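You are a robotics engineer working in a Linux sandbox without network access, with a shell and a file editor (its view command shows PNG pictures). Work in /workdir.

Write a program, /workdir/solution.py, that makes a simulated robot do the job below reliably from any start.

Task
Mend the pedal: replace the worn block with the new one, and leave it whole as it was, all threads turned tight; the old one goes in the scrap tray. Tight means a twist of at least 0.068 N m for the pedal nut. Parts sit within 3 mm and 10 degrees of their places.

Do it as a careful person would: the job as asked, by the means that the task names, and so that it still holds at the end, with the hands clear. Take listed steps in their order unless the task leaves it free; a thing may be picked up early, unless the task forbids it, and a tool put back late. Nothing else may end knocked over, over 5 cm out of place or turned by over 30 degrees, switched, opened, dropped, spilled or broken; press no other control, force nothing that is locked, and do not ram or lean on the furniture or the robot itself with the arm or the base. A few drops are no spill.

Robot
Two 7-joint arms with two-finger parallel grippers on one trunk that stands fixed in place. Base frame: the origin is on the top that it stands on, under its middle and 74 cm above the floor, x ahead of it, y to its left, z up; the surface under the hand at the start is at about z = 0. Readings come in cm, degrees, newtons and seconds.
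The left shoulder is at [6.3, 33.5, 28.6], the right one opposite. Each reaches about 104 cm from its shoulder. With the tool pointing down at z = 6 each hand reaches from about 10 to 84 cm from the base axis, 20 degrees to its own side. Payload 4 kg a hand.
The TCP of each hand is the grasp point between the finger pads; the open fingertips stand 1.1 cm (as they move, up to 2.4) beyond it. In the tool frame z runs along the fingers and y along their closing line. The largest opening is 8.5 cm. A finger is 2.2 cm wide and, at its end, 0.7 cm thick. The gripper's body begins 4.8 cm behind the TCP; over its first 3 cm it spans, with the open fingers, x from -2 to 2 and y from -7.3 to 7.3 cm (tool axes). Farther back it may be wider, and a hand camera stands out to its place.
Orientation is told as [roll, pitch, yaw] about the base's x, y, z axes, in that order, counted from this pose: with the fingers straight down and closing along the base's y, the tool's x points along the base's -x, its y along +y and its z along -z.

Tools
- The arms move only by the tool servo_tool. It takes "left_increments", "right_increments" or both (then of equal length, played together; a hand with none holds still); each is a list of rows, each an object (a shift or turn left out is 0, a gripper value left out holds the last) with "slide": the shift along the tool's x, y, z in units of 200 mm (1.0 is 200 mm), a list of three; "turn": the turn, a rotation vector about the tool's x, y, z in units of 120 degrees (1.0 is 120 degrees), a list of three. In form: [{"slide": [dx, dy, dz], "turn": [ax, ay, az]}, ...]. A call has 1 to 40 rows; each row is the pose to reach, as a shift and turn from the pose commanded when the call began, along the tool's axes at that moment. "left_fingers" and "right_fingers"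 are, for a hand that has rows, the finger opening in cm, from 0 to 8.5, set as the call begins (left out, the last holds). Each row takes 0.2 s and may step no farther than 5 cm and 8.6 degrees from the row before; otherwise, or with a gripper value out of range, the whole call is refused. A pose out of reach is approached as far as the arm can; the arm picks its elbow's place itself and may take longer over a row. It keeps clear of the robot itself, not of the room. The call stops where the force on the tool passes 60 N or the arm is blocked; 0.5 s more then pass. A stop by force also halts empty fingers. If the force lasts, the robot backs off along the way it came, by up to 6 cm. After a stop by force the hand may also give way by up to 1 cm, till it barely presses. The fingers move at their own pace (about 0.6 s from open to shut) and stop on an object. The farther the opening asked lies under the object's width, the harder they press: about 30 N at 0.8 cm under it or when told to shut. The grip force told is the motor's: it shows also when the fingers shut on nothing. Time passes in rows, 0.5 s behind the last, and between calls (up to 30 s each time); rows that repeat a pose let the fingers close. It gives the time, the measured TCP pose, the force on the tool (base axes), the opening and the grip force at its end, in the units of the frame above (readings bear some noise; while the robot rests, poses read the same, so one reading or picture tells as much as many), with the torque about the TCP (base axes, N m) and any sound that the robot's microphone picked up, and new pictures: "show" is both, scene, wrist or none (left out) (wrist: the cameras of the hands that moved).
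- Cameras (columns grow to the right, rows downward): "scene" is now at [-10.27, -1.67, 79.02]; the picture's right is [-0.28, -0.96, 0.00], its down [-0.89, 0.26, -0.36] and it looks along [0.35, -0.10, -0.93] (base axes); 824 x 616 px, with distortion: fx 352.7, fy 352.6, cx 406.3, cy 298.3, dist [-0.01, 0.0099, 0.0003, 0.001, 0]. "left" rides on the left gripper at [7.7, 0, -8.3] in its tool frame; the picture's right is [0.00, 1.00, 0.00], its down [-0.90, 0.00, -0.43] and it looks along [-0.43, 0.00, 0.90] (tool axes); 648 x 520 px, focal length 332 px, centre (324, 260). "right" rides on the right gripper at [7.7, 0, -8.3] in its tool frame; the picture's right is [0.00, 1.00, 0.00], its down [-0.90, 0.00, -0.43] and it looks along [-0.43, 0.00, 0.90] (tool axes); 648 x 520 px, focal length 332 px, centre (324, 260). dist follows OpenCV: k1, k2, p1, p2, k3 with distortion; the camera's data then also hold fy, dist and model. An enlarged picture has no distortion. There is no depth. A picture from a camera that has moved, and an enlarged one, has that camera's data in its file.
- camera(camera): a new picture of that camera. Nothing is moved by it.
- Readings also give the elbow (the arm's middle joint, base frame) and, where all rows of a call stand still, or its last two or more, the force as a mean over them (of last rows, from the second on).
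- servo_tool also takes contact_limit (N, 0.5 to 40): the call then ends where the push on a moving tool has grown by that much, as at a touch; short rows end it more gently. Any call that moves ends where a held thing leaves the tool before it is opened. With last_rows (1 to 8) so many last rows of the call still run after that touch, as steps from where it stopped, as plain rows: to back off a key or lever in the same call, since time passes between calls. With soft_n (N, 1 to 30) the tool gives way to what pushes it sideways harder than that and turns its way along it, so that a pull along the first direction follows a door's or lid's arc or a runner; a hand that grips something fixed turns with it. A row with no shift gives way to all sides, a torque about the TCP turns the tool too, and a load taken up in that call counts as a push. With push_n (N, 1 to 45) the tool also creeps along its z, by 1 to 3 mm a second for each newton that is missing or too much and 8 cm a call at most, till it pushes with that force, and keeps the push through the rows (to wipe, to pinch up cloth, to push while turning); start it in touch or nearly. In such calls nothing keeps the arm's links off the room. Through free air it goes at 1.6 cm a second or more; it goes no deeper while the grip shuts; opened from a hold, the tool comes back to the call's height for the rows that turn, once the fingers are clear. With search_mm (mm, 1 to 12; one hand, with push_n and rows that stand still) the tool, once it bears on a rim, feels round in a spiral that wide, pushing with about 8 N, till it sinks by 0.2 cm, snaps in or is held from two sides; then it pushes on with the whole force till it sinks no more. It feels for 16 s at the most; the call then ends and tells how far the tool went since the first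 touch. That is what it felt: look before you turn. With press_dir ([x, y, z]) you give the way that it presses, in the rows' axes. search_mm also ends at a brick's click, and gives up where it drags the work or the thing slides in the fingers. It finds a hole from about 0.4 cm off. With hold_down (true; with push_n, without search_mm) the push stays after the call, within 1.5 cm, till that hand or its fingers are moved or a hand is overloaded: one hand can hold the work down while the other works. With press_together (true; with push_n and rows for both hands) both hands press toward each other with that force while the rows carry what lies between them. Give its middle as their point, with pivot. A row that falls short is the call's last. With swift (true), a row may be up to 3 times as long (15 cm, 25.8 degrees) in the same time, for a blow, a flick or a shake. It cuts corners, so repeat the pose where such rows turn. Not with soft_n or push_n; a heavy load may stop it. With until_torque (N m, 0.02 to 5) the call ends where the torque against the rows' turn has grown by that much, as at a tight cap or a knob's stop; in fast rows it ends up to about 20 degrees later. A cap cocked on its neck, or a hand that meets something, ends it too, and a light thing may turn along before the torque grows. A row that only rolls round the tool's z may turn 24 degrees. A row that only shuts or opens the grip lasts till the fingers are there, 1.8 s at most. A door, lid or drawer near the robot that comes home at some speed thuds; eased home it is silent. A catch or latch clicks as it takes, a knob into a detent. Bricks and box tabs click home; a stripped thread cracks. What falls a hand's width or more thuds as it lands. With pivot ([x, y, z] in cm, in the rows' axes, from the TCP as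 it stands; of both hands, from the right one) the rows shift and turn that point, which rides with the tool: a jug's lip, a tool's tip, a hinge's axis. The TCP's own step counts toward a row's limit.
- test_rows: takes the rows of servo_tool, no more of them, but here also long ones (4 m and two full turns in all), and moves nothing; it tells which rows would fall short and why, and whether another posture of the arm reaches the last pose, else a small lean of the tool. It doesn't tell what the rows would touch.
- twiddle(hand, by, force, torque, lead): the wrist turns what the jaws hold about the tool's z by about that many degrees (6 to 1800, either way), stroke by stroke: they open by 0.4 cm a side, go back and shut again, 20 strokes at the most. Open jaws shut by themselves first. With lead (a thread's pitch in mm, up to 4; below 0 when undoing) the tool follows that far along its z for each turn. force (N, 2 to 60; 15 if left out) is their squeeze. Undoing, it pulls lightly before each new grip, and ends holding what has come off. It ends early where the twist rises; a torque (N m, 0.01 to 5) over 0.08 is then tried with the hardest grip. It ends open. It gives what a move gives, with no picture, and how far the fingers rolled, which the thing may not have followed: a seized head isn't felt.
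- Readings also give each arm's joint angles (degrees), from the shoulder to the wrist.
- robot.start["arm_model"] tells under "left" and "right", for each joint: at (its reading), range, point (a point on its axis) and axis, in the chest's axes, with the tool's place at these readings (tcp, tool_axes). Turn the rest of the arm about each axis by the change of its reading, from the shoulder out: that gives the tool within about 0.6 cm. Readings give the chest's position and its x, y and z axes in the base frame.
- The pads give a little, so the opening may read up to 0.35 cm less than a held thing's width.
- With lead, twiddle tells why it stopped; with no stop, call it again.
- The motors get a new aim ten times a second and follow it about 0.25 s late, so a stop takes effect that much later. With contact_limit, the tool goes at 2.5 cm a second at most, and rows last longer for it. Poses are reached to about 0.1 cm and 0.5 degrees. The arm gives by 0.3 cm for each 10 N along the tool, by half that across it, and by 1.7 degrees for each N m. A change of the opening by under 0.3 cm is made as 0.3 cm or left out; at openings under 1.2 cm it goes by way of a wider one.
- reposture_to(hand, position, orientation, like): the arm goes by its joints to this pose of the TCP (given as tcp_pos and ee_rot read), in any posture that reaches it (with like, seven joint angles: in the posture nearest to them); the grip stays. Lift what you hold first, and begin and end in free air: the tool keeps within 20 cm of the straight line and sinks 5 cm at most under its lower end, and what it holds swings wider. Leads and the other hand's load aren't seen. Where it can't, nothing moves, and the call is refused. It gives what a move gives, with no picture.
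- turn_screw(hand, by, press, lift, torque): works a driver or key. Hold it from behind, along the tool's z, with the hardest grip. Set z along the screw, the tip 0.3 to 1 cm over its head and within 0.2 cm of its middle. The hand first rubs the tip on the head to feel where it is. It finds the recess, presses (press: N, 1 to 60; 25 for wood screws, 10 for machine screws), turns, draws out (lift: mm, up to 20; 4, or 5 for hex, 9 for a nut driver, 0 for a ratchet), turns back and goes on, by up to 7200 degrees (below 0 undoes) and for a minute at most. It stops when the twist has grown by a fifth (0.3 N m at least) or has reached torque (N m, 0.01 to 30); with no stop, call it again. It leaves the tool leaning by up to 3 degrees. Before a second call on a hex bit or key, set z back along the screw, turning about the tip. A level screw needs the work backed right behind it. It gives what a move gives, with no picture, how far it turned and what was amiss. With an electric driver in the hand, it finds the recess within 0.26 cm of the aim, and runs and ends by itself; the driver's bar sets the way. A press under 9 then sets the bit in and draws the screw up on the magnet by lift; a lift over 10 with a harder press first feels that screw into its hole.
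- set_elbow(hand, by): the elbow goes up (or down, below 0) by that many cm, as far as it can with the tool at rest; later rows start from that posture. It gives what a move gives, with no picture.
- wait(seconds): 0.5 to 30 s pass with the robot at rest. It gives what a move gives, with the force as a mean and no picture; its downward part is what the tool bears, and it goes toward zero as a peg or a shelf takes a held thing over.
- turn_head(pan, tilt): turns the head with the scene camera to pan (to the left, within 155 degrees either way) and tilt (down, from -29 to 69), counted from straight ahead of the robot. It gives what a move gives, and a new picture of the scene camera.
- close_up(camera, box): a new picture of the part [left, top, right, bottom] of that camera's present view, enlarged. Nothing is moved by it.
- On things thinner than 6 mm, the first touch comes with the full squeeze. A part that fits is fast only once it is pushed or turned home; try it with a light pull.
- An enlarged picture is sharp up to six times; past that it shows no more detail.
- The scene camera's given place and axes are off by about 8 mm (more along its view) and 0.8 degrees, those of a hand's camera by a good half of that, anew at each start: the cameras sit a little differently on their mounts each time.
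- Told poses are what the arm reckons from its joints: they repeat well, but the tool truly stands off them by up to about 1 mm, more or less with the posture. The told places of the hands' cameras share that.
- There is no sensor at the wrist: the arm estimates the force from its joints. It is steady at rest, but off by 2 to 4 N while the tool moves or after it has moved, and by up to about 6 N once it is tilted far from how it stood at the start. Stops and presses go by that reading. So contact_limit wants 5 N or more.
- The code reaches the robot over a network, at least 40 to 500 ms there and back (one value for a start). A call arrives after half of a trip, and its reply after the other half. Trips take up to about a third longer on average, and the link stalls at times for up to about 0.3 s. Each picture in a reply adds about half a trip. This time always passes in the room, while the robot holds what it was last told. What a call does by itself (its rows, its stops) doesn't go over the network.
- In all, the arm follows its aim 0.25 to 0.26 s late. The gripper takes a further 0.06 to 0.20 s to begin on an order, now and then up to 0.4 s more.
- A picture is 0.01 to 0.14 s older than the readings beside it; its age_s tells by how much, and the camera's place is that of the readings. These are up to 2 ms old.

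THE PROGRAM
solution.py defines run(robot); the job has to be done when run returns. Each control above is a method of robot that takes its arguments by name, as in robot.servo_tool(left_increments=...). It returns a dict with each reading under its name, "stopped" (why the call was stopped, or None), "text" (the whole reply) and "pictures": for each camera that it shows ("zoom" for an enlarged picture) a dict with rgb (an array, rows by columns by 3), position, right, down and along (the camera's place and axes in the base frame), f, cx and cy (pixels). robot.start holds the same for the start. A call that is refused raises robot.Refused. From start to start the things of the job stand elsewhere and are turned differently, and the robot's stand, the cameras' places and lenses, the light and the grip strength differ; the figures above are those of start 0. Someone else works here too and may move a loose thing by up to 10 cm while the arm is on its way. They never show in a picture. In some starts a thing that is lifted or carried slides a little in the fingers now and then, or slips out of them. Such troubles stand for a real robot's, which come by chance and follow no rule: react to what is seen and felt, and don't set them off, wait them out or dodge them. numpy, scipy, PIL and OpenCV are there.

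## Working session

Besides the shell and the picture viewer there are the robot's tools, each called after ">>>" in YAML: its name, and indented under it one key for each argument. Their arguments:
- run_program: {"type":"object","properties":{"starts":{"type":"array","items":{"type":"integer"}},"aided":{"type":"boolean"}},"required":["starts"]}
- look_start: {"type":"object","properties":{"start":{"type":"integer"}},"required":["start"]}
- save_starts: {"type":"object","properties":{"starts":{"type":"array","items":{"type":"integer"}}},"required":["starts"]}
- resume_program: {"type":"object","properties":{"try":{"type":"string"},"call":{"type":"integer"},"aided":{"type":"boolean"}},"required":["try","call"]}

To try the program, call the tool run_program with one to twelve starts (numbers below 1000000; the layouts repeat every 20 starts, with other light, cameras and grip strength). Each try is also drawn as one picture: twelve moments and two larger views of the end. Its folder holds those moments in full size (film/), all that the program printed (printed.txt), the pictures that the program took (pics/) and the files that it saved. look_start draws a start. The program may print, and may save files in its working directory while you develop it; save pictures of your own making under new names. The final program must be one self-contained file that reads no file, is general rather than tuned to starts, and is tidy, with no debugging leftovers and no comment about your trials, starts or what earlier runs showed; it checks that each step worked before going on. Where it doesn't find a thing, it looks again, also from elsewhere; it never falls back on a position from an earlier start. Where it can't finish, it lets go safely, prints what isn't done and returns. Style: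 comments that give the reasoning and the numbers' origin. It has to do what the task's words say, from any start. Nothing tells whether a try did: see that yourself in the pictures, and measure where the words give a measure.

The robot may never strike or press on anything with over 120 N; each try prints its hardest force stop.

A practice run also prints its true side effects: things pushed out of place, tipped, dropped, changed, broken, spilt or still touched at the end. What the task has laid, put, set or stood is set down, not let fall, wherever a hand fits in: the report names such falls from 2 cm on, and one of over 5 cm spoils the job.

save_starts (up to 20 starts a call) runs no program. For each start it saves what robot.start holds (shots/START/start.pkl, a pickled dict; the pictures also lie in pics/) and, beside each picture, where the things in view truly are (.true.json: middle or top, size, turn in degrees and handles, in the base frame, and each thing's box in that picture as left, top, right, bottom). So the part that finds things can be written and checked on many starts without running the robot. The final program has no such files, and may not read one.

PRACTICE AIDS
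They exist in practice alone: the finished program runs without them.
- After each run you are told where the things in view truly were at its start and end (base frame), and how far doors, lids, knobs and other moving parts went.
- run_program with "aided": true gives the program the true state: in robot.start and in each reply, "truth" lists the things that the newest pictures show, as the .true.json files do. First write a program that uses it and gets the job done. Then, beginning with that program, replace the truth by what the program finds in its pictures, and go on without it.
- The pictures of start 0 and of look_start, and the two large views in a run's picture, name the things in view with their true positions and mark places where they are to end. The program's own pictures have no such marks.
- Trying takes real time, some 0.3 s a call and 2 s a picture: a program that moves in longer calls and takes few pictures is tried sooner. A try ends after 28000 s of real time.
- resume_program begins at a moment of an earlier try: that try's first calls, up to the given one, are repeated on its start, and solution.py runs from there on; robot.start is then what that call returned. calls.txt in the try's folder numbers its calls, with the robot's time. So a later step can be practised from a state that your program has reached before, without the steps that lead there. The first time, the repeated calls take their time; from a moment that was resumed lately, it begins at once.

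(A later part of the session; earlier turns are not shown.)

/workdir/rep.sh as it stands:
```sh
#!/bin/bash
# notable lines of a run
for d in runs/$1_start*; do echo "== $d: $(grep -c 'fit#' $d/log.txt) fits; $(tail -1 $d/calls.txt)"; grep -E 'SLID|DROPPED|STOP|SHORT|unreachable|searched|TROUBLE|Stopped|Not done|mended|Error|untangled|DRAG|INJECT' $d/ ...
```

```bash
cd /workdir && ./rep.sh 045 210 40
```

```text
== runs/045_start11: 123 fits; 317 625.1 s camera
   SLIDSEEN second nut [-0.11 -0.07  2.92] rot [ 0.1 13.3 -0. ] q 0.80 after 0.69 pedal nut foot~[ 0.04 -0.08  2.5 ] t1 (hand tilt -0)
INJECT 0 share 0.15 -> worn block [28.4, 1.5, 2.1] y-76 t90 | pedal [23.4  8.1]
[ 467.4] DRAG worn block by [-0.3 -1.5]: p [27.91  1.39  5.84] yaw -180.2 tilt -14.9 w 0.00 F [ 1.6 -0.2  2.3] el [26.49, -15.31, 60.81]  rubber block [23.5, 11.3, 9.4] y-90 t0 | new block [31.2, 17.9, 4.7] y37
[ 470.4] DRAGGED: p [27.64 -0.08  9.63] yaw -180.2 tilt -14.9 w 0.00 F [ 1.5 -0.9  0.2] el [24.5, -17.7, 63.1]  rubber block [23.5, 11.3, 9.4] y-90 t0 | new block [31.2, 17.9, 4.7] y37 t0 | worn block [28.4, 1.
INJECT scrapped new block [31.2, 17.9, 4.7] y37 t0 | worn block [23.2, -8.4, 2.5] y-90 t90 | scrap tray [23.0, -8.5, 2.3] y-90 t0 525
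   SLID worn block [-2.33 -0.03  1.15] t90 -> [-2.33 -0.02  1.37] t87 at 558.4 (held 4.6 s)
INJECT 1 share 0.15 -> worn block [22.8, 0.2, 5.9] y-12 t74 | pedal [23.4  8.1]
   STOP stopped in row 18 (right hand): the force on the tool passed its limit at 60 N (the readings are from after the stop); the commanded pose is now the measured one
   TROUBLE move <- travel <- drag <- pick_up <- scrap <- persist <run_path>.Failed: the arm did not get where it was sent
   STOP stopped in row 21 (right hand): the force on the tool passed its limit at 60 N (the readings are from after the stop); the commanded pose is now the measured one
   TROUBLE move <- travel <- drag <- pick_up <- scrap <- persist <run_path>.Failed: the arm did not get where it was sent
[ 621.5] SHORT of [  23.3   -0.7    7.4 -135.    15. ]: p [23.35 -0.59  9.28] yaw -135.0 tilt 15.6 w 0.00 F [ 0.4 -8.5 44. ] el [14.22, -19.5, 67.61]  
   STOP stopped in row 2 (right hand): the force on the tool passed its limit at 86 N (the readings are from after the stop); the commanded pose is now the measured one
   TROUBLE move <- travel <- drag <- pick_up <- scrap <- persist <run_path>.Failed: the arm did not get where it was sent
   TROUBLE move <- travel <- drag <- pick_up <- scrap <- persist <- run <run_path>.Failed: the arm did not get where it was sent
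Stopped the arm did not get where it was sent
== runs/045_start13: 145 fits; 544 625.4 s camera
INJECT 0 share 1.00 -> worn block [28.4, -12.6, 4.4] y-90 t57 | pedal [28.5  8.1]
   TROUBLE make_room <- pick_up <- scrap <- persist <run_path>.Failed: there is no room to grasp the worn block
   TROUBLE make_room <- pick_up <- scrap <- persist <run_path>.Failed: there is no room to grasp the worn block
   TROUBLE make_room <- pick_up <- scrap <- persist <run_path>.Failed: there is no room to grasp the worn block
   TROUBLE make_room <- pick_up <- scrap <- persist <- run <run_path>.Failed: there is no room to grasp the worn block
Stopped there is no room to grasp the worn block
== runs/045_start16: 190 fits; 549 1036.1 s camera
[  12.6] untangled [18.5, 1.6, 6.6, 84.2, -0.3, 94.0, 168.6]: p [ 37.97 -25.9   42.02] yaw 0.5 tilt -0.2 w 8.53 F [-0.7  1.2  0.2] el [7.29, -33.11, 70.6]  
INJECT 0 share 0.15 -> worn block [19.5, -8.4, 2.1] y-91 t90 | pedal [23.6 -1.8]
INJECT scrapped new block [30.7, -4.2, 4.7] y109 t0 | worn block [23.2, -18.4, 2.5] y90 t90 | scrap tray [23.1, -18.5, 2.3] y-90 t0 502
   SLID worn block [-2.44  0.11  1.65] t91 -> [-2.4   0.07  1.61] t83 at 538.7 (held 2.8 s)
INJECT 1 share 1.00 -> worn block [22.1, -18.2, 2.5] y89 t90 | pedal [23.6 -1.8]
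INJECT scrapped new block [30.7, -4.2, 4.7] y109 t0 | worn block [23.7, -19.1, 2.5] y89 t90 | scrap tray [23.0, -19.1, 2.3] y-91 t0 592
[ 645.3] DRAG worn block by [ 1.5 -2.6]: p [ 22.69 -16.32   6.28] yaw -135.0 tilt -14.8 w 0.00 F [-1.2 -0.9  1.4] el [23.61, -22.01, 65.22]  rubber block [23.6, 1.4, 9.4] y-90 t0 | new block [30.7, -4.2, 4.7] y
[ 649.5] DRAGGED: p [ 24.14 -18.96  10.63] yaw -135.2 tilt -14.9 w 0.00 F [ 0.1  0.8 -0.8] el [20.5, -26.5, 67.59]  rubber block [23.6, 1.4, 9.4] y-90 t0 | new block [30.7, -4.2, 4.7] y109 t0 | worn block [23.5
[ 677.6] DRAG worn block by [ 1.1 -1. ]: p [ 23.43 -16.71   6.08] yaw -120.2 tilt 0.1 w 0.00 F [-0.7 -0.8  1.5] el [19.92, -24.3, 67.4]  rubber block [23.6, 1.4, 9.4] y-90 t0 | new block [30.7, -4.2, 4.7] y109 
[ 681.0] DRAGGED: p [ 24.63 -17.62  10.16] yaw -120.2 tilt -0.1 w 0.00 F [-0.3 -0.8 -1. ] el [16.49, -29.19, 69.2]  rubber block [23.6, 1.4, 9.4] y-90 t0 | new block [30.7, -4.2, 4.7] y109 t0 | worn block [24.0
[ 726.7] DRAG worn block by [-2.3  1.9]: p [ 24.1  -17.05   6.09] yaw -134.9 tilt 0.2 w 0.00 F [ 0.7 -0.8  2.4] el [20.49, -25.11, 67.31]  rubber block [23.6, 1.4, 9.4] y-90 t0 | new block [30.8, -4.2, 4.7] y10
[ 730.9] DRAGGED: p [ 21.82 -15.13  10.24] yaw -135.0 tilt 0.3 w 0.00 F [-0.4  0.1 -0.8] el [15.69, -28.2, 69.2]  rubber block [23.6, 1.4, 9.4] y-90 t0 | new block [30.7, -4.2, 4.7] y109 t0 | worn block [22.7, 
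[ 740.6] DRAG worn block by [ 1.5 -2.6]: p [ 22.4  -16.31   6.3 ] yaw -135.2 tilt -15.2 w 0.00 F [-1.5  0.9  2.1] el [24.39, -22.59, 64.99]  rubber block [23.6, 1.4, 9.4] y-90 t0 | new block [30.7, -4.2, 4.7] y
[ 744.8] DRAGGED: p [ 23.92 -18.94  10.24] yaw -135.1 tilt -15.1 w 0.00 F [-0.6 -0.2 -0.3] el [21.39, -26.8, 67.31]  rubber block [23.6, 1.4, 9.4] y-90 t0 | new block [30.8, -4.2, 4.7] y109 t0 | worn block [23.
[ 770.5] DRAG worn block by [ 1.1 -1. ]: p [ 23.05 -16.38   6.1 ] yaw -180.3 tilt -0.1 w 0.00 F [0.7 0.2 2.4] el [19.5, -23.89, 67.4]  rubber block [23.6, 1.4, 9.4] y-90 t0 | new block [30.8, -4.2, 4.7] y109 t0
[ 773.9] DRAGGED: p [ 24.24 -17.28  10.29] yaw -179.8 tilt 0.1 w 0.00 F [-1.8 -1.1 -1.9] el [15.8, -28.81, 69.3]  rubber block [23.6, 1.4, 9.4] y-90 t0 | new block [30.8, -4.2, 4.7] y109 t0 | worn block [23.6, 
   TROUBLE pick_up <- <lambda> <- persist <run_path>.Failed: the worn block could not be picked up
[ 790.3] DRAG worn block by [ 0.8 -1.3]: p [ 22.69 -17.02   6.29] yaw -135.2 tilt -15.1 w 0.00 F [-0.2  0.3  1.9] el [24.09, -22.79, 65.2]  rubber block [23.6, 1.4, 9.4] y-90 t0 | new block [30.8, -4.2, 4.7] y1
[ 793.7] DRAGGED: p [ 23.39 -18.34  10.4 ] yaw -135.2 tilt -15.0 w 0.00 F [-1.3 -0.5 -1.7] el [20.81, -26.3, 67.39]  rubber block [23.6, 1.4, 9.4] y-90 t0 | new block [30.8, -4.2, 4.7] y109 t0 | worn block [23.
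[ 838.9] DRAG worn block by [-2.3  1.9]: p [ 24.05 -17.03   6.11] yaw -135.1 tilt 0.1 w 0.00 F [ 0.1 -0.8  0.6] el [20.61, -25.01, 67.29]  rubber block [23.6, 1.4, 9.4] y-90 t0 | new block [30.8, -4.2, 4.7] y10
[ 843.1] DRAGGED: p [ 21.7  -15.13  10.2 ] yaw -135.1 tilt -0.2 w 0.00 F [-0.5 -1.3 -0.7] el [15.8, -28.0, 69.21]  rubber block [23.6, 1.4, 9.4] y-90 t0 | new block [30.8, -4.2, 4.7] y109 t0 | worn block [22.2,
[ 855.0] DRAG worn block by [ 2.3 -1.9]: p [ 22.27 -16.14   6.27] yaw -60.1 tilt -15.0 w 0.00 F [-0.6 -0.6  1.6] el [18.9, -18.91, 66.12]  rubber block [23.6, 1.4, 9.4] y-90 t0 | new block [30.8, -4.2, 4.7] y10
[ 859.0] DRAGGED: p [ 24.57 -18.03  10.06] yaw -60.0 tilt -15.0 w 0.00 F [-1.3  1.   0.3] el [17.3, -24.5, 68.2]  rubber block [23.6, 1.4, 9.4] y-90 t0 | new block [30.8, -4.2, 4.7] y109 t0 | worn block [23.4, 
[ 871.2] DRAG worn block by [ 0.8 -1.3]: p [ 23.04 -16.83   6.29] yaw -135.1 tilt -15.2 w 0.00 F [-0.3  2.3  2. ] el [24.31, -22.69, 65.0]  rubber block [23.6, 1.4, 9.4] y-90 t0 | new block [30.8, -4.2, 4.7] y1
[ 874.4] DRAGGED: p [ 23.77 -18.18  10.17] yaw -135.0 tilt -15.0 w 0.00 F [-0.9 -0.6 -0.5] el [21.31, -26.19, 67.19]  rubber block [23.6, 1.4, 9.4] y-90 t0 | new block [30.8, -4.2, 4.7] y109 t0 | worn block [23
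[ 884.3] DRAG worn block by [ 0.8 -1.3]: p [ 23.01 -17.2    6.3 ] yaw -135.0 tilt -14.7 w 0.00 F [-1.7  1.   1.7] el [24.3, -23.2, 65.2]  rubber block [23.6, 1.4, 9.4] y-90 t0 | new block [30.8, -4.2, 4.7] y109
[ 887.5] DRAGGED: p [ 23.71 -18.49  10.04] yaw -135.0 tilt -14.9 w 0.00 F [ 0.  -0.4 -0.2] el [21.4, -26.32, 67.21]  rubber block [23.6, 1.4, 9.4] y-90 t0 | new block [30.8, -4.2, 4.7] y109 t0 | worn block [23.
   TROUBLE pick_up <- <lambda> <- persist <run_path>.Failed: the worn block could not be picked up
[ 949.9] DRAG worn block by [-0.3  1.5]: p [ 24.17 -17.25   6.07] yaw -135.2 tilt -0.1 w 0.00 F [-0.4  0.   3. ] el [20.79, -25.28, 67.2]  rubber block [23.6, 1.4, 9.4] y-90 t0 | new block [30.8, -4.2, 4.7] y10
[ 953.3] DRAGGED: p [ 23.86 -15.78  10.21] yaw -135.2 tilt -0.1 w 0.00 F [ 0.   0.1 -1.7] el [16.7, -28.5, 68.98]  rubber block [23.6, 1.4, 9.4] y-90 t0 | new block [30.8, -4.2, 4.7] y109 t0 | worn block [23.8,
[ 963.4] DRAG worn block by [ 1.1 -1. ]: p [ 23.69 -16.69   6.1 ] yaw -119.9 tilt 0.0 w 0.00 F [-0.5 -0.8  1.7] el [20.18, -24.5, 67.29]  rubber block [23.6, 1.4, 9.4] y-90 t0 | new block [30.8, -4.2, 4.7] y109
[ 966.6] DRAGGED: p [ 24.79 -17.69   9.78] yaw -119.8 tilt 0.0 w 0.00 F [-0.4 -1.5 -1.7] el [17.3, -29.39, 69.02]  rubber block [23.6, 1.4, 9.4] y-90 t0 | new block [30.8, -4.2, 4.7] y109 t0 | worn block [24.6,
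[1012.0] DRAG worn block by [-2.3  1.9]: p [ 24.71 -17.26   6.12] yaw -135.1 tilt -0.1 w 0.00 F [-0.1  0.3  1.7] el [21.21, -25.69, 67.12]  rubber block [23.6, 1.4, 9.4] y-90 t0 | new block [30.8, -4.2, 4.7] y1
[1016.2] DRAGGED: p [ 22.46 -15.31  10.12] yaw -135.0 tilt -0.1 w 0.00 F [-1.1  0.7 -0.6] el [16.4, -28.2, 69.08]  rubber block [23.6, 1.4, 9.4] y-90 t0 | new block [30.8, -4.2, 4.7] y109 t0 | worn block [22.7,
[1027.8] DRAG worn block by [ 1.5 -2.6]: p [ 22.89 -16.2    6.27] yaw -60.1 tilt -14.8 w 0.00 F [-0.6  0.5  1.1] el [19.51, -19.41, 66.0]  rubber block [23.6, 1.4, 9.4] y-90 t0 | new block [30.8, -4.2, 4.7] y10
[1031.9] DRAGGED: p [ 24.4  -18.81  10.15] yaw -59.9 tilt -15.1 w 0.00 F [-1.1 -0.7 -1.8] el [17.22, -25.21, 68.41]  rubber block [23.6, 1.4, 9.4] y-90 t0 | new block [30.8, -4.2, 4.7] y109 t0 | worn block [23.
   TROUBLE pick_up <- <lambda> <- persist <run_path>.Failed: the worn block could not be picked up
   TROUBLE pick_up <- <lambda> <- persist <- run <run_path>.Failed: the worn block could not be picked up
Stopped the worn block could not be picked up
== runs/045_start8: 522 fits; 827 1411.8 s camera
INJECT 0 share 0.70 -> worn block [29.0, -11.7, 4.2] y-180 t63 | pedal [33.5  3. ]
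[ 520.8] DRAG worn block by [ 4.2 -1.5]: p [ 28.92 -11.79   8.44] yaw -134.7 tilt 0.2 w 0.00 F [ 1.7 -0.3  0.6] el [20.78, -24.61, 66.99]  rubber block [33.5, 6.3, 9.4] y-90 t0 | new block [38.7, 19.0, 4.7] y76
[ 526.3] DRAGGED: p [ 33.1  -13.33  12.67] yaw -134.8 tilt -0.1 w 0.00 F [ 0.8  0.  -1.2] el [19.71, -27.81, 67.99]  rubber block [33.5, 6.3, 9.4] y-90 t0 | new block [38.7, 19.0, 4.7] y76 t0 | worn block [29.0
[ 559.2] DRAG worn block by [ 4.2 -1.5]: p [ 29.09 -11.67   8.35] yaw -134.7 tilt -0.0 w 0.00 F [ 2.2 -0.2 -0.1] el [21.2, -24.5, 66.91]  rubber block [33.5, 6.3, 9.4] y-90 t0 | new block [38.7, 19.0, 4.7] y76 
[ 564.9] DRAGGED: p [ 33.28 -13.22  13.43] yaw -134.8 tilt -0.2 w 0.00 F [ 1.9  0.  -3. ] el [19.59, -28.5, 68.18]  rubber block [33.5, 6.3, 9.4] y-90 t0 | new block [38.7, 19.0, 4.7] y76 t0 | worn block [29.2,
[ 598.4] DRAG worn block by [ 3.4 -2.9]: p [ 29.1  -11.37   8.36] yaw -134.9 tilt 0.2 w 0.00 F [ 1.6 -1.2  0.4] el [21.2, -24.42, 66.8]  rubber block [33.5, 6.3, 9.4] y-90 t0 | new block [38.7, 19.0, 4.7] y76 t
[ 604.1] DRAGGED: p [ 32.54 -14.28  13.38] yaw -134.9 tilt 0.3 w 0.00 F [ 1.  -0.3 -2.1] el [18.9, -29.31, 68.5]  rubber block [33.5, 6.3, 9.4] y-90 t0 | new block [38.7, 19.0, 4.7] y76 t0 | worn block [29.2, -
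[ 636.5] DRAG worn block by [ 3.4 -2.9]: p [ 29.2  -11.35   8.28] yaw -134.9 tilt 0.2 w 0.00 F [ 1.7 -0.6  0.9] el [21.61, -24.6, 66.8]  rubber block [33.5, 6.3, 9.4] y-90 t0 | new block [38.7, 19.0, 4.7] y76 t
[ 642.2] DRAGGED: p [ 32.59 -14.3   13.32] yaw -134.9 tilt 0.2 w 0.00 F [ 1.9 -0.8 -3.2] el [19.01, -29.3, 68.41]  rubber block [33.5, 6.3, 9.4] y-90 t0 | new block [38.7, 19.0, 4.7] y76 t0 | worn block [29.3, 
[ 671.3] DRAG worn block by [ 3.4 -2.9]: p [ 29.3  -11.45   8.26] yaw -134.8 tilt 0.1 w 0.00 F [ 0.9  0.5 -0.1] el [22.0, -24.99, 66.68]  rubber block [33.5, 6.3, 9.4] y-90 t0 | new block [38.7, 19.0, 4.7] y76 
[ 677.0] DRAGGED: p [ 32.76 -14.4   13.34] yaw -134.9 tilt 0.2 w 0.00 F [ 0.5  0.1 -1.8] el [19.21, -29.5, 68.39]  rubber block [33.5, 6.3, 9.4] y-90 t0 | new block [38.7, 19.0, 4.7] y76 t0 | worn block [29.3, 
[ 703.8] DRAG worn block by [ 3.4 -2.9]: p [ 29.24 -11.42   8.28] yaw -135.3 tilt 0.1 w 0.00 F [1.4 0.2 0.1] el [21.91, -24.89, 66.7]  rubber block [33.5, 6.3, 9.4] y-90 t0 | new block [38.7, 19.0, 4.7] y76 t0 
[ 709.5] DRAGGED: p [ 32.71 -14.27  13.3 ] yaw -135.3 tilt 0.2 w 0.00 F [ 0.4  0.2 -1.9] el [19.31, -29.59, 68.32]  rubber block [33.5, 6.3, 9.4] y-90 t0 | new block [38.7, 19.0, 4.7] y76 t0 | worn block [29.4,
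[ 736.7] DRAG worn block by [ 3.4 -2.9]: p [ 29.33 -11.39   8.23] yaw -135.3 tilt 0.1 w 0.00 F [1.7 0.3 1. ] el [22.0, -24.89, 66.71]  rubber block [33.5, 6.3, 9.4] y-90 t0 | new block [38.7, 19.0, 4.7] y76 t0 
[ 742.4] DRAGGED: p [ 32.81 -14.31  13.32] yaw -135.3 tilt 0.1 w 0.00 F [ 1.4  1.1 -2.9] el [19.37, -29.61, 68.29]  rubber block [33.5, 6.3, 9.4] y-90 t0 | new block [38.7, 19.0, 4.7] y76 t0 | worn block [29.5,
[ 767.7] DRAG worn block by [ 2.8 -1. ]: p [ 29.5  -12.     8.14] yaw -135.1 tilt 0.0 w 0.00 F [ 1.2 -1.4  0.5] el [22.51, -25.7, 66.62]  rubber block [33.5, 6.3, 9.4] y-90 t0 | new block [38.7, 19.0, 4.7] y76 
[ 772.3] DRAGGED: p [ 32.35 -13.05  11.76] yaw -135.0 tilt 0.1 w 0.00 F [ 0.8 -0.2 -1.8] el [20.81, -28.29, 67.69]  rubber block [33.5, 6.3, 9.4] y-90 t0 | new block [38.7, 19.0, 4.7] y76 t0 | worn block [29.5,
   TROUBLE pick_up <- scrap <- persist <run_path>.Failed: the worn block could not be picked up
INJECT scrapped new block [38.7, 19.0, 4.7] y76 t0 | worn block [33.1, -13.2, 2.5] y169 t90 | scrap tray [32.9, -13.3, 2.3] y-90 t0 832
INJECT 1 share 0.00 -> worn block [34.3, -6.4, 4.1] y90 t56 | pedal [33.5  3. ]
   SLID worn block [-2.71 -0.07  2.31] t58 -> [-2.76 -0.01  2.35] t50 at 925.9 (held 5.4 s)
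INJECT scrapped new block [38.7, 19.0, 4.7] y76 t0 | worn block [34.2, -13.6, 2.5] y-9 t90 | scrap tray [32.4, -13.5, 2.3] y-88 t0 940
INJECT 2 share 1.00 -> worn block [32.0, -12.3, 2.5] y23 t90 | pedal [33.5  3. ]
[1062.0] DRAG worn block by [-1.1 -1. ]: p [ 31.61 -13.15   6.06] yaw -135.2 tilt -0.1 w 0.00 F [0.4 1.  0.7] el [23.18, -23.0, 65.71]  rubber block [33.5, 6.3, 9.4] y-90 t0 | new block [38.7, 19.0, 4.7] y76 t0
[1064.8] DRAGGED: p [ 30.5  -14.13   8.14] yaw -135.2 tilt 0.1 w 0.00 F [ 0.7  1.1 -2.1] el [20.7, -24.6, 67.1]  rubber block [33.5, 6.3, 9.4] y-90 t0 | new block [38.7, 19.0, 4.7] y76 t0 | worn block [31.4, -1
[1072.5] DRAG worn block by [ 1.1 -1. ]: p [ 30.24 -13.05   6.06] yaw -134.8 tilt -0.3 w 0.00 F [ 1.  -0.3  0.4] el [22.4, -22.5, 65.89]  rubber block [33.5, 6.3, 9.4] y-90 t0 | new block [38.7, 19.0, 4.7] y76 
[1075.3] DRAGGED: p [ 31.38 -14.05   8.13] yaw -134.7 tilt -0.1 w 0.00 F [ 2.   1.  -2.1] el [21.42, -24.8, 66.9]  rubber block [33.5, 6.3, 9.4] y-90 t0 | new block [38.7, 19.0, 4.7] y76 t0 | worn block [32.2, 
[1083.7] DRAG worn block by [ 0.8 -1.3]: p [ 30.8  -13.02   6.06] yaw -135.2 tilt 0.0 w 0.00 F [ 1.  -1.3  1.3] el [22.89, -23.0, 65.79]  rubber block [33.5, 6.3, 9.4] y-90 t0 | new block [38.7, 19.0, 4.7] y76 
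[1086.6] DRAGGED: p [ 31.62 -14.37   7.9 ] yaw -135.2 tilt 0.0 w 0.00 F [ 0.6 -0.1 -1.4] el [21.91, -25.2, 66.69]  rubber block [33.5, 6.3, 9.4] y-90 t0 | new block [38.7, 19.0, 4.7] y76 t0 | worn block [32.6, 
   unreachable [   4.8  -52.9    2.6 -217.7  -22.5]  row 5, 6, 7, 8, 9, 10, 11 (row 5: joint 4 at its end (1 is at the shoulder); short by 2.8 cm and 2.0 degrees; another pos
   unreachable [   5.   -53.1    2.6 -217.7  -30. ]  row 5, 6, 7, 8, 9, 10, 11 (row 5: joint 4 at its end (1 is at the shoulder); short by 2.7 cm and 2.0 degrees; another pos
   unreachable [   0.3  -58.8    2.4 -217.7    0. ]  row 5, 6, 7, 8, 9, 10 (row 5: the arm would meet the robot's body; short by 3.1 cm and 2.0 degrees; another posture of th
   unreachable [   2.8  -59.7    2.4 -217.7    0. ]  row 5, 6, 7, 8, 9, 10 (row 5: joint 4 at its end (1 is at the shoulder); short by 1.9 cm and 1.0 degrees; another posture
   unreachable [   5.4  -59.7    2.4 -217.7    0. ]  row 6, 7, 8, 9, 10 (row 6: the arm would meet the robot's body; short by 7.1 cm and 4.0 degrees; another posture of the a
   unreachable [   6.3  -57.1    4.8 -285.   -15. ]  row 5, 6, 7, 8, 9, 10, 11 (row 5: the arm would meet the robot's body; short by 5.9 cm and 11.0 degrees; another posture 
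   unreachable [   6.1  -57.1    4.8 -270.   -15. ]  row 5, 6, 7, 8, 9, 10, 11 (row 5: the arm would meet the robot's body; short by 6.1 cm and 9.0 degrees; another posture o
   unreachable [   6.4  -57.2    4.8 -300.   -15. ]  row 5, 6, 7, 8, 9, 10, 11 (row 5: the arm would meet the robot's body; short by 5.9 cm and 12.0 degrees; another posture 
   unreachable [   6.   -57.1    4.8 -255.   -15. ]  row 5, 6, 7, 8, 9, 10, 11 (row 5: the arm would meet the robot's body; short by 6.0 cm and 8.0 degrees; another posture o
   unreachable [   6.1  -57.8    4.9 -285.   -30. ]  row 5, 6, 7, 8, 9, 10, 11 (row 5: the arm would meet the robot's body; short by 6.2 cm and 11.0 degrees; another posture 
   unreachable [   6.1  -57.8    4.9 -270.   -30. ]  row 5, 6, 7, 8, 9, 10, 11 (row 5: the arm would meet the robot's body; short by 6.4 cm and 10.0 degrees; another posture 
```

```bash
cd /workdir && awk '/INJECT scrapped/{c++} c>=2' runs/045_start16/log.txt | cut -c1-200 | head -60; echo ......; awk '/INJECT 1/{c++} c>=1' runs/045_start11/log.txt | cut -c1-200 | head -40
```

```text
INJECT scrapped new block [30.7, -4.2, 4.7] y109 t0 | worn block [23.7, -19.1, 2.5] y89 t90 | scrap tray [23.0, -19.1, 2.3] y-91 t0 592
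      fit#89 TRAY q 0.97 seen 1.00 at [ 23.05 -18.96   0.88] yaw -0.5 tilt 0.4
      truth scrap tray [23.0, -19.1, 2.3] y-91 t0
      fit#90 BLOCK q 0.99 seen 1.00 at [30.69 -4.02  1.01] yaw 19.5 tilt 0.3
      fit#91 BLOCK q 0.24 seen 0.61 at [33.14 -3.22  2.2 ] yaw -65.8 tilt 89.8
      truth rubber block [23.6, 1.4, 9.4] y-90 t0 | new block [30.7, -4.2, 4.7] y109 t0 | worn block [23.7, -19.1, 2.5] y89 t90
   grasp worn block [  26.2  -19.     3.9 -180.4   -7.5] 0.0 merit 3.1
      fit#92 WORN q 0.37 seen 1.00 at [ 24.11 -18.9    1.36] yaw -3.0 tilt 1.6
         grey 0.67
      fit#93 WORN q 0.95 seen 1.00 at [ 19.9  -18.98   2.53] yaw -146.9 tilt 89.6
         grey 0.97
      truth rubber block [23.6, 1.4, 9.4] y-90 t0 | new block [30.7, -4.2, 4.7] y109 t0 | worn block [23.7, -19.1, 2.5] y89 t90
   MOVED worn block [ 23.7 -19.1   2.5] -> [ 23.  -16.1   2.5] y89 t90 at 614.9 tcp [26.11, -18.94, 7.45]
      fit#94 WORN q 0.17 seen 0.77 at [ 22.35 -18.36   1.44] yaw 80.0 tilt 3.4
         grey 0.43
      fit#95 WORN q 0.43 seen 1.00 at [ 27.44 -18.47   2.53] yaw 158.0 tilt 90.6
         grey 0.10
      fit#96 WORN q 0.44 seen 0.65 at [ 22.17 -21.12   2.5 ] yaw -115.7 tilt 80.1
         grey 0.21
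      truth rubber block [23.6, 1.4, 9.4] y-90 t0 | new block [30.7, -4.2, 4.7] y109 t0 | worn block [23.0, -16.1, 2.5] y89 t90
      fit#97 WORN q 0.41 seen 1.00 at [41.   -5.16  0.05] yaw 80.8 tilt 1.2
         grey 0.55
      fit#98 WORN q 0.44 seen 1.00 at [40.88 -5.77  1.16] yaw -68.1 tilt 87.6
         grey 0.30
      fit#99 WORN q 0.42 seen 1.00 at [42.09  0.67  1.01] yaw 54.7 tilt 50.0
         grey 0.28
      truth rubber block [23.6, 1.4, 9.4] y-90 t0 | new block [30.7, -4.2, 4.7] y109 t0 | worn block [23.0, -16.1, 2.5] y89 t90
      fit#100 WORN q 0.23 seen 1.00 at [ 40.98 -13.56   0.06] yaw 84.5 tilt 2.0
         grey 0.47
      fit#101 WORN q 0.52 seen 1.00 at [ 41.   -19.97   1.16] yaw 34.8 tilt 91.8
         grey 0.17
      fit#102 WORN q 0.54 seen 1.00 at [ 40.83 -17.47   0.6 ] yaw 57.4 tilt 42.9
         grey 0.23
      truth rubber block [23.6, 1.4, 9.4] y-90 t0 | new block [30.7, -4.2, 4.7] y109 t0 | worn block [23.0, -16.1, 2.5] y89 t90
      fit#103 WORN q 0.29 seen 1.00 at [ 27.85 -14.82   1.28] yaw 39.0 tilt 0.7
         grey 0.20
      fit#104 WORN q 0.97 seen 1.00 at [ 26.77 -16.17   2.4 ] yaw -40.4 tilt 86.8
         grey 0.92
      truth rubber block [23.6, 1.4, 9.4] y-90 t0 | new block [30.7, -4.2, 4.7] y109 t0 | worn block [23.0, -16.1, 2.5] y89 t90
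[ 645.3] DRAG worn block by [ 1.5 -2.6]: p [ 22.69 -16.32   6.28] yaw -135.0 tilt -14.8 w 0.00 F [-1.2 -0.9  1.4] el [23.61, -22.01, 65.22]  rubber block [23.6, 1.4, 9.4] y-90 t0 | new block [30.7, -4
      fit#105 WORN q 0.29 seen 0.82 at [ 23.19 -17.36   1.26] yaw -0.4 tilt 0.6
         grey 0.42
      fit#106 WORN q 0.44 seen 1.00 at [ 19.27 -17.25   2.33] yaw 25.9 tilt 92.7
         grey 0.81
      fit#107 WORN q 0.52 seen 1.00 at [ 26.77 -17.27   2.79] yaw 58.8 tilt 89.0
         grey 0.75
      truth rubber block [23.6, 1.4, 9.4] y-90 t0 | new block [30.7, -4.2, 4.7] y109 t0 | worn block [23.5, -16.8, 2.5] y89 t90
[ 649.5] DRAGGED: p [ 24.14 -18.96  10.63] yaw -135.2 tilt -14.9 w 0.00 F [ 0.1  0.8 -0.8] el [20.5, -26.5, 67.59]  rubber block [23.6, 1.4, 9.4] y-90 t0 | new block [30.7, -4.2, 4.7] y109 t0 | worn b
      fit#108 WORN q 0.44 seen 1.00 at [41.03 -5.11  0.05] yaw 83.0 tilt 1.6
         grey 0.55
      fit#109 WORN q 0.48 seen 1.00 at [39.43 -5.81  1.16] yaw -133.6 tilt 87.3
         grey 0.62
      fit#110 WORN q 0.59 seen 1.00 at [40.78 -5.69  1.59] yaw -75.1 tilt 50.5
         grey 0.26
      truth rubber block [23.6, 1.4, 9.4] y-90 t0 | new block [30.7, -4.2, 4.7] y109 t0 | worn block [23.5, -16.8, 2.5] y89 t90
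      fit#111 WORN q 0.25 seen 1.00 at [ 41.   -13.56   0.06] yaw 83.6 tilt 1.8
         grey 0.47
      fit#112 WORN q 0.48 seen 1.00 at [ 41.01 -19.94   1.16] yaw 44.1 tilt 91.9
         grey 0.17
      fit#113 WORN q 0.53 seen 1.00 at [ 41.13 -12.71   0.78] yaw 84.1 tilt 64.2
......
INJECT 1 share 0.15 -> worn block [22.8, 0.2, 5.9] y-12 t74 | pedal [23.4  8.1]
      fit#102 TRAY q 0.83 seen 1.00 at [22.9  -8.36  0.85] yaw 0.7 tilt 0.6
      truth scrap tray [22.9, -8.3, 2.3] y-90 t0
      fit#103 BLOCK q 0.93 seen 1.00 at [31.08 17.93  0.91] yaw 37.0 tilt 0.1
      fit#104 BLOCK q 0.27 seen 1.00 at [27.82 15.34  2.11] yaw -58.6 tilt 89.8
      truth rubber block [23.5, 11.3, 9.4] y-90 t0 | new block [31.2, 17.9, 4.7] y37 t0 | worn block [22.8, 0.2, 5.9] y-12 t74
      fit#105 WORN q 0.53 seen 0.71 at [23.18  1.22  0.89] yaw 76.8 tilt 2.7
         grey 0.97
      fit#106 WORN q 0.78 seen 0.65 at [22.03 -4.64  2.  ] yaw -28.9 tilt 88.5
         grey 0.96
      fit#107 WORN q 0.83 seen 0.68 at [22.11 -4.09  2.4 ] yaw -96.5 tilt 63.3
         grey 0.96
      truth rubber block [23.5, 11.3, 9.4] y-90 t0 | new block [31.2, 17.9, 4.7] y37 t0 | worn block [22.8, 0.2, 5.9] y-12 t74
      fit#108 WORN q 0.32 seen 0.30 at [31.12 17.85 -0.  ] yaw 76.9 tilt 1.8
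         grey 0.46
      fit#109 WORN q 0.47 seen 0.77 at [31.42  9.87  1.1 ] yaw -1.8 tilt 89.9
         grey 0.06
      fit#110 WORN q 0.55 seen 0.25 at [32.05 18.18  0.37] yaw 39.7 tilt 19.8
         grey 0.64
      truth rubber block [23.5, 11.3, 9.4] y-90 t0 | new block [31.2, 17.9, 4.7] y37 t0 | worn block [22.8, 0.2, 5.9] y-12 t74
      fit#111 WORN q 0.58 seen 0.35 at [26.23 10.63  0.9 ] yaw 1.0 tilt 0.1
         grey 0.59
      fit#112 WORN q 0.40 seen 1.00 at [31.13 12.82  2.  ] yaw 9.6 tilt 89.4
         grey 0.04
      fit#113 WORN q 0.71 seen 0.31 at [27.07 11.92  1.27] yaw 56.8 tilt 18.7
         grey 0.53
      truth rubber block [23.5, 11.3, 9.4] y-90 t0 | new block [31.2, 17.9, 4.7] y37 t0 | worn block [22.8, 0.2, 5.9] y-12 t74
   STOP stopped in row 18 (right hand): the force on the tool passed its limit at 60 N (the readings are from after the stop); the commanded pose is now the measured one
   TROUBLE move <- travel <- drag <- pick_up <- scrap <- persist <run_path>.Failed: the arm did not get where it was sent
      fit#114 TRAY q 0.90 seen 0.93 at [22.9  -8.37  0.83] yaw 0.5 tilt 1.4
      truth scrap tray [22.9, -8.3, 2.3] y-90 t0
      fit#115 BLOCK q 0.95 seen 1.00 at [31.1  17.94  0.91] yaw 37.1 tilt 0.1
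      fit#116 BLOCK q 0.25 seen 1.00 at [27.84 15.34  2.11] yaw -94.5 tilt 89.8
      truth rubber block [23.5, 11.4, 9.4] y-90 t0 | new block [31.2, 17.9, 4.7] y37 t0 | worn block [22.9, 0.1, 5.9] y-11 t74
      fit#117 WORN q 0.42 seen 1.00 at [22.48 -1.85  0.82] yaw 78.6 tilt 1.9
         grey 0.93
      fit#118 WORN q 0.96 seen 0.67 at [22.21 -4.72  1.92] yaw -48.3 tilt 87.6
         grey 0.97
      truth rubber block [23.5, 11.4, 9.4] y-90 t0 | new block [31.2, 17.9, 4.7] y37 t0 | worn block [22.9, 0.1, 5.9] y-11 t74
   STOP stopped in row 21 (right hand): the force on the tool passed its limit at 60 N (the readings are from after the stop); the commanded pose is now the measured one
```

```bash
cd /workdir && awk '/INJECT 2/{c++} c>=1' runs/045_start8/log.txt | grep -v 'grey\|unreach' | cut -c1-190 | awk 'NR<40 || /INJECT|TROUBLE|grasp|set down|closed/' | head -90
```

```text
INJECT 2 share 1.00 -> worn block [32.0, -12.3, 2.5] y23 t90 | pedal [33.5  3. ]
      fit#283 TRAY q 0.71 seen 1.00 at [ 31.59 -13.68  -0.58] yaw 90.0 tilt 7.1
      truth scrap tray [32.4, -13.1, 2.3] y-89 t0
      fit#284 BLOCK q 0.99 seen 1.00 at [38.7  18.95  1.  ] yaw 76.7 tilt 0.2
      fit#285 BLOCK q 0.24 seen 1.00 at [37.55 15.51  2.18] yaw -5.6 tilt 90.3
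      truth rubber block [33.5, 6.3, 9.4] y-90 t0 | new block [38.7, 19.0, 4.7] y76 t0 | worn block [32.0, -12.3, 2.5] y23 t90
      fit#286 WORN q 0.22 seen 1.00 at [ 4.76e+01  8.66e+00 -1.00e-02] yaw 48.8 tilt 0.7
      fit#287 WORN q 0.45 seen 1.00 at [44.32  8.31  1.09] yaw -18.5 tilt 91.0
      fit#288 WORN q 0.61 seen 1.00 at [44.17  1.7   1.28] yaw -85.7 tilt 54.6
      truth rubber block [33.5, 6.3, 9.4] y-90 t0 | new block [38.7, 19.0, 4.7] y76 t0 | worn block [32.0, -12.3, 2.5] y23 t90
      fit#289 WORN q 0.37 seen 1.00 at [ 4.806e+01  1.860e+00 -2.000e-02] yaw 63.7 tilt 0.7
      fit#290 WORN q 0.47 seen 1.00 at [47.51 -4.3   1.08] yaw -157.0 tilt 88.4
      fit#291 WORN q 0.52 seen 1.00 at [48.06  2.96  1.44] yaw 90.5 tilt 76.1
      truth rubber block [33.5, 6.3, 9.4] y-90 t0 | new block [38.7, 19.0, 4.7] y76 t0 | worn block [32.0, -12.3, 2.5] y23 t90
      fit#292 WORN q 0.56 seen 1.00 at [ 31.96 -13.11  -0.18] yaw 2.9 tilt 0.6
      fit#293 WORN q 0.82 seen 1.00 at [ 32.15 -16.95   0.94] yaw 172.9 tilt 90.7
      fit#294 WORN q 0.60 seen 1.00 at [ 31.61 -10.69  -0.45] yaw 91.9 tilt 25.6
      truth rubber block [33.5, 6.3, 9.4] y-90 t0 | new block [38.7, 19.0, 4.7] y76 t0 | worn block [32.0, -12.3, 2.5] y23 t90
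   grasp worn block [  32.   -15.3    2.1 -266.6    0. ] 0.0 merit 2.4
      fit#295 WORN q 0.61 seen 1.00 at [ 32.05 -14.76  -0.31] yaw 3.2 tilt 1.8
      fit#296 WORN q 0.28 seen 1.00 at [32.11 -9.95  0.76] yaw 48.7 tilt 89.0
      fit#297 WORN q 0.62 seen 1.00 at [ 32.34 -15.44   0.61] yaw -80.6 tilt 46.6
      truth rubber block [33.5, 6.3, 9.4] y-90 t0 | new block [38.7, 19.0, 4.7] y76 t0 | worn block [32.0, -12.3, 2.5] y23 t90
      fit#298 WORN q 0.60 seen 1.00 at [ 31.95 -14.45  -0.34] yaw 3.5 tilt 2.9
      fit#299 WORN q 0.45 seen 1.00 at [32.77 -9.98  0.72] yaw -7.4 tilt 90.5
      fit#300 WORN q 0.57 seen 0.97 at [ 32.46 -14.94   0.16] yaw -90.8 tilt 29.6
      truth rubber block [33.5, 6.3, 9.4] y-90 t0 | new block [38.7, 19.0, 4.7] y76 t0 | worn block [32.0, -12.3, 2.5] y23 t90
[1013.7] closed on worn block: p [ 32.08 -14.58   7.53] yaw -266.5 tilt -0.1 w 0.00 F [ 0.2  0.3 -1.5] el [20.1, -21.89, 66.59]  
   grasp worn block [  32.1  -14.6    7.6 -176.5    0. ] 0.0 merit 3.7
      fit#301 WORN q 0.39 seen 1.00 at [ 31.71 -16.19  -0.42] yaw 1.0 tilt 0.6
      fit#302 WORN q 0.42 seen 1.00 at [ 31.   -11.32   0.68] yaw 93.3 tilt 86.8
      fit#303 WORN q 0.56 seen 1.00 at [ 32.66 -11.47   0.99] yaw 95.3 tilt 58.1
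      truth rubber block [33.5, 6.3, 9.4] y-90 t0 | new block [38.7, 19.0, 4.7] y76 t0 | worn block [32.0, -12.3, 2.5] y23 t90
      fit#304 WORN q 0.19 seen 1.00 at [ 4.756e+01  8.550e+00 -1.000e-02] yaw 49.1 tilt 0.7
      fit#305 WORN q 0.48 seen 1.00 at [44.34  3.66  1.1 ] yaw -25.2 tilt 86.1
      fit#306 WORN q 0.61 seen 1.00 at [44.11  1.54  1.44] yaw -87.0 tilt 57.1
      truth rubber block [33.5, 6.3, 9.4] y-90 t0 | new block [38.7, 19.0, 4.7] y76 t0 | worn block [32.0, -12.3, 2.5] y23 t90
      fit#307 WORN q 0.27 seen 1.00 at [ 4.633e+01 -7.550e+00 -1.000e-02] yaw 69.7 tilt 2.5
      fit#308 WORN q 0.33 seen 1.00 at [47.59 -2.57  1.08] yaw 134.2 tilt 87.8
   grasp worn block [ 31.4 -11.4   2.1 -86.2   7.5] 0.0 merit 2.2
   grasp worn block [  31.4  -16.5    1.3 -266.3  -15. ] 0.0 merit 0.6
   TROUBLE make_room <- pick_up <- scrap <- persist <run_path>.Failed: there is no room to grasp the worn block
INJECT scrapped new block [38.7, 19.0, 4.7] y76 t0 | worn block [32.6, -14.2, 2.5] y4 t90 | scrap tray [33.1, -15.0, 2.3] y-89 t0 1187
   grasp worn block [  32.6  -16.4    3.5 -266.4    0. ] 0.0 merit 3.2
[1230.3] closed on worn block: p [ 32.71 -15.17   3.7 ] yaw -267.5 tilt 0.0 w 2.31 F [0.5 0.2 2. ] el [24.0, -20.31, 64.4]  
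INJECT 3 share 1.00 -> worn block [32.3, -12.6, 2.5] y89 t90 | pedal [33.5  3. ]
   grasp worn block [  34.7  -14.2    3.3 -181.     0. ] 0.0 merit 3.3
   grasp worn block [ 31.1 -14.1   3.3  -2.9   0. ] 0.0 merit 2.9
   grasp worn block [  35.3  -14.3    3.6 -180.4   15. ] 0.0 merit 2.6
   grasp worn block [  34.7  -15.2    1.9 -182.6    0. ] 0.0 merit 2.2
   grasp worn block [ 31.1 -14.8   3.3  -2.4   0. ] 0.0 merit 3.2
   grasp worn block [  35.3  -14.8    3.6 -180.2   15. ] 0.0 merit 2.7
   grasp worn block [  34.1  -15.4    3.  -179.6    0. ] 0.0 merit 3.1
   TROUBLE pick_up <- scrap <- persist <run_path>.Failed: the worn block could not be picked up
INJECT scrapped new block [38.7, 19.0, 4.7] y76 t0 | worn block [32.7, -15.2, 2.5] y90 t90 | scrap tray [34.0, -17.5, 2.3] y-88 t0 1406
```

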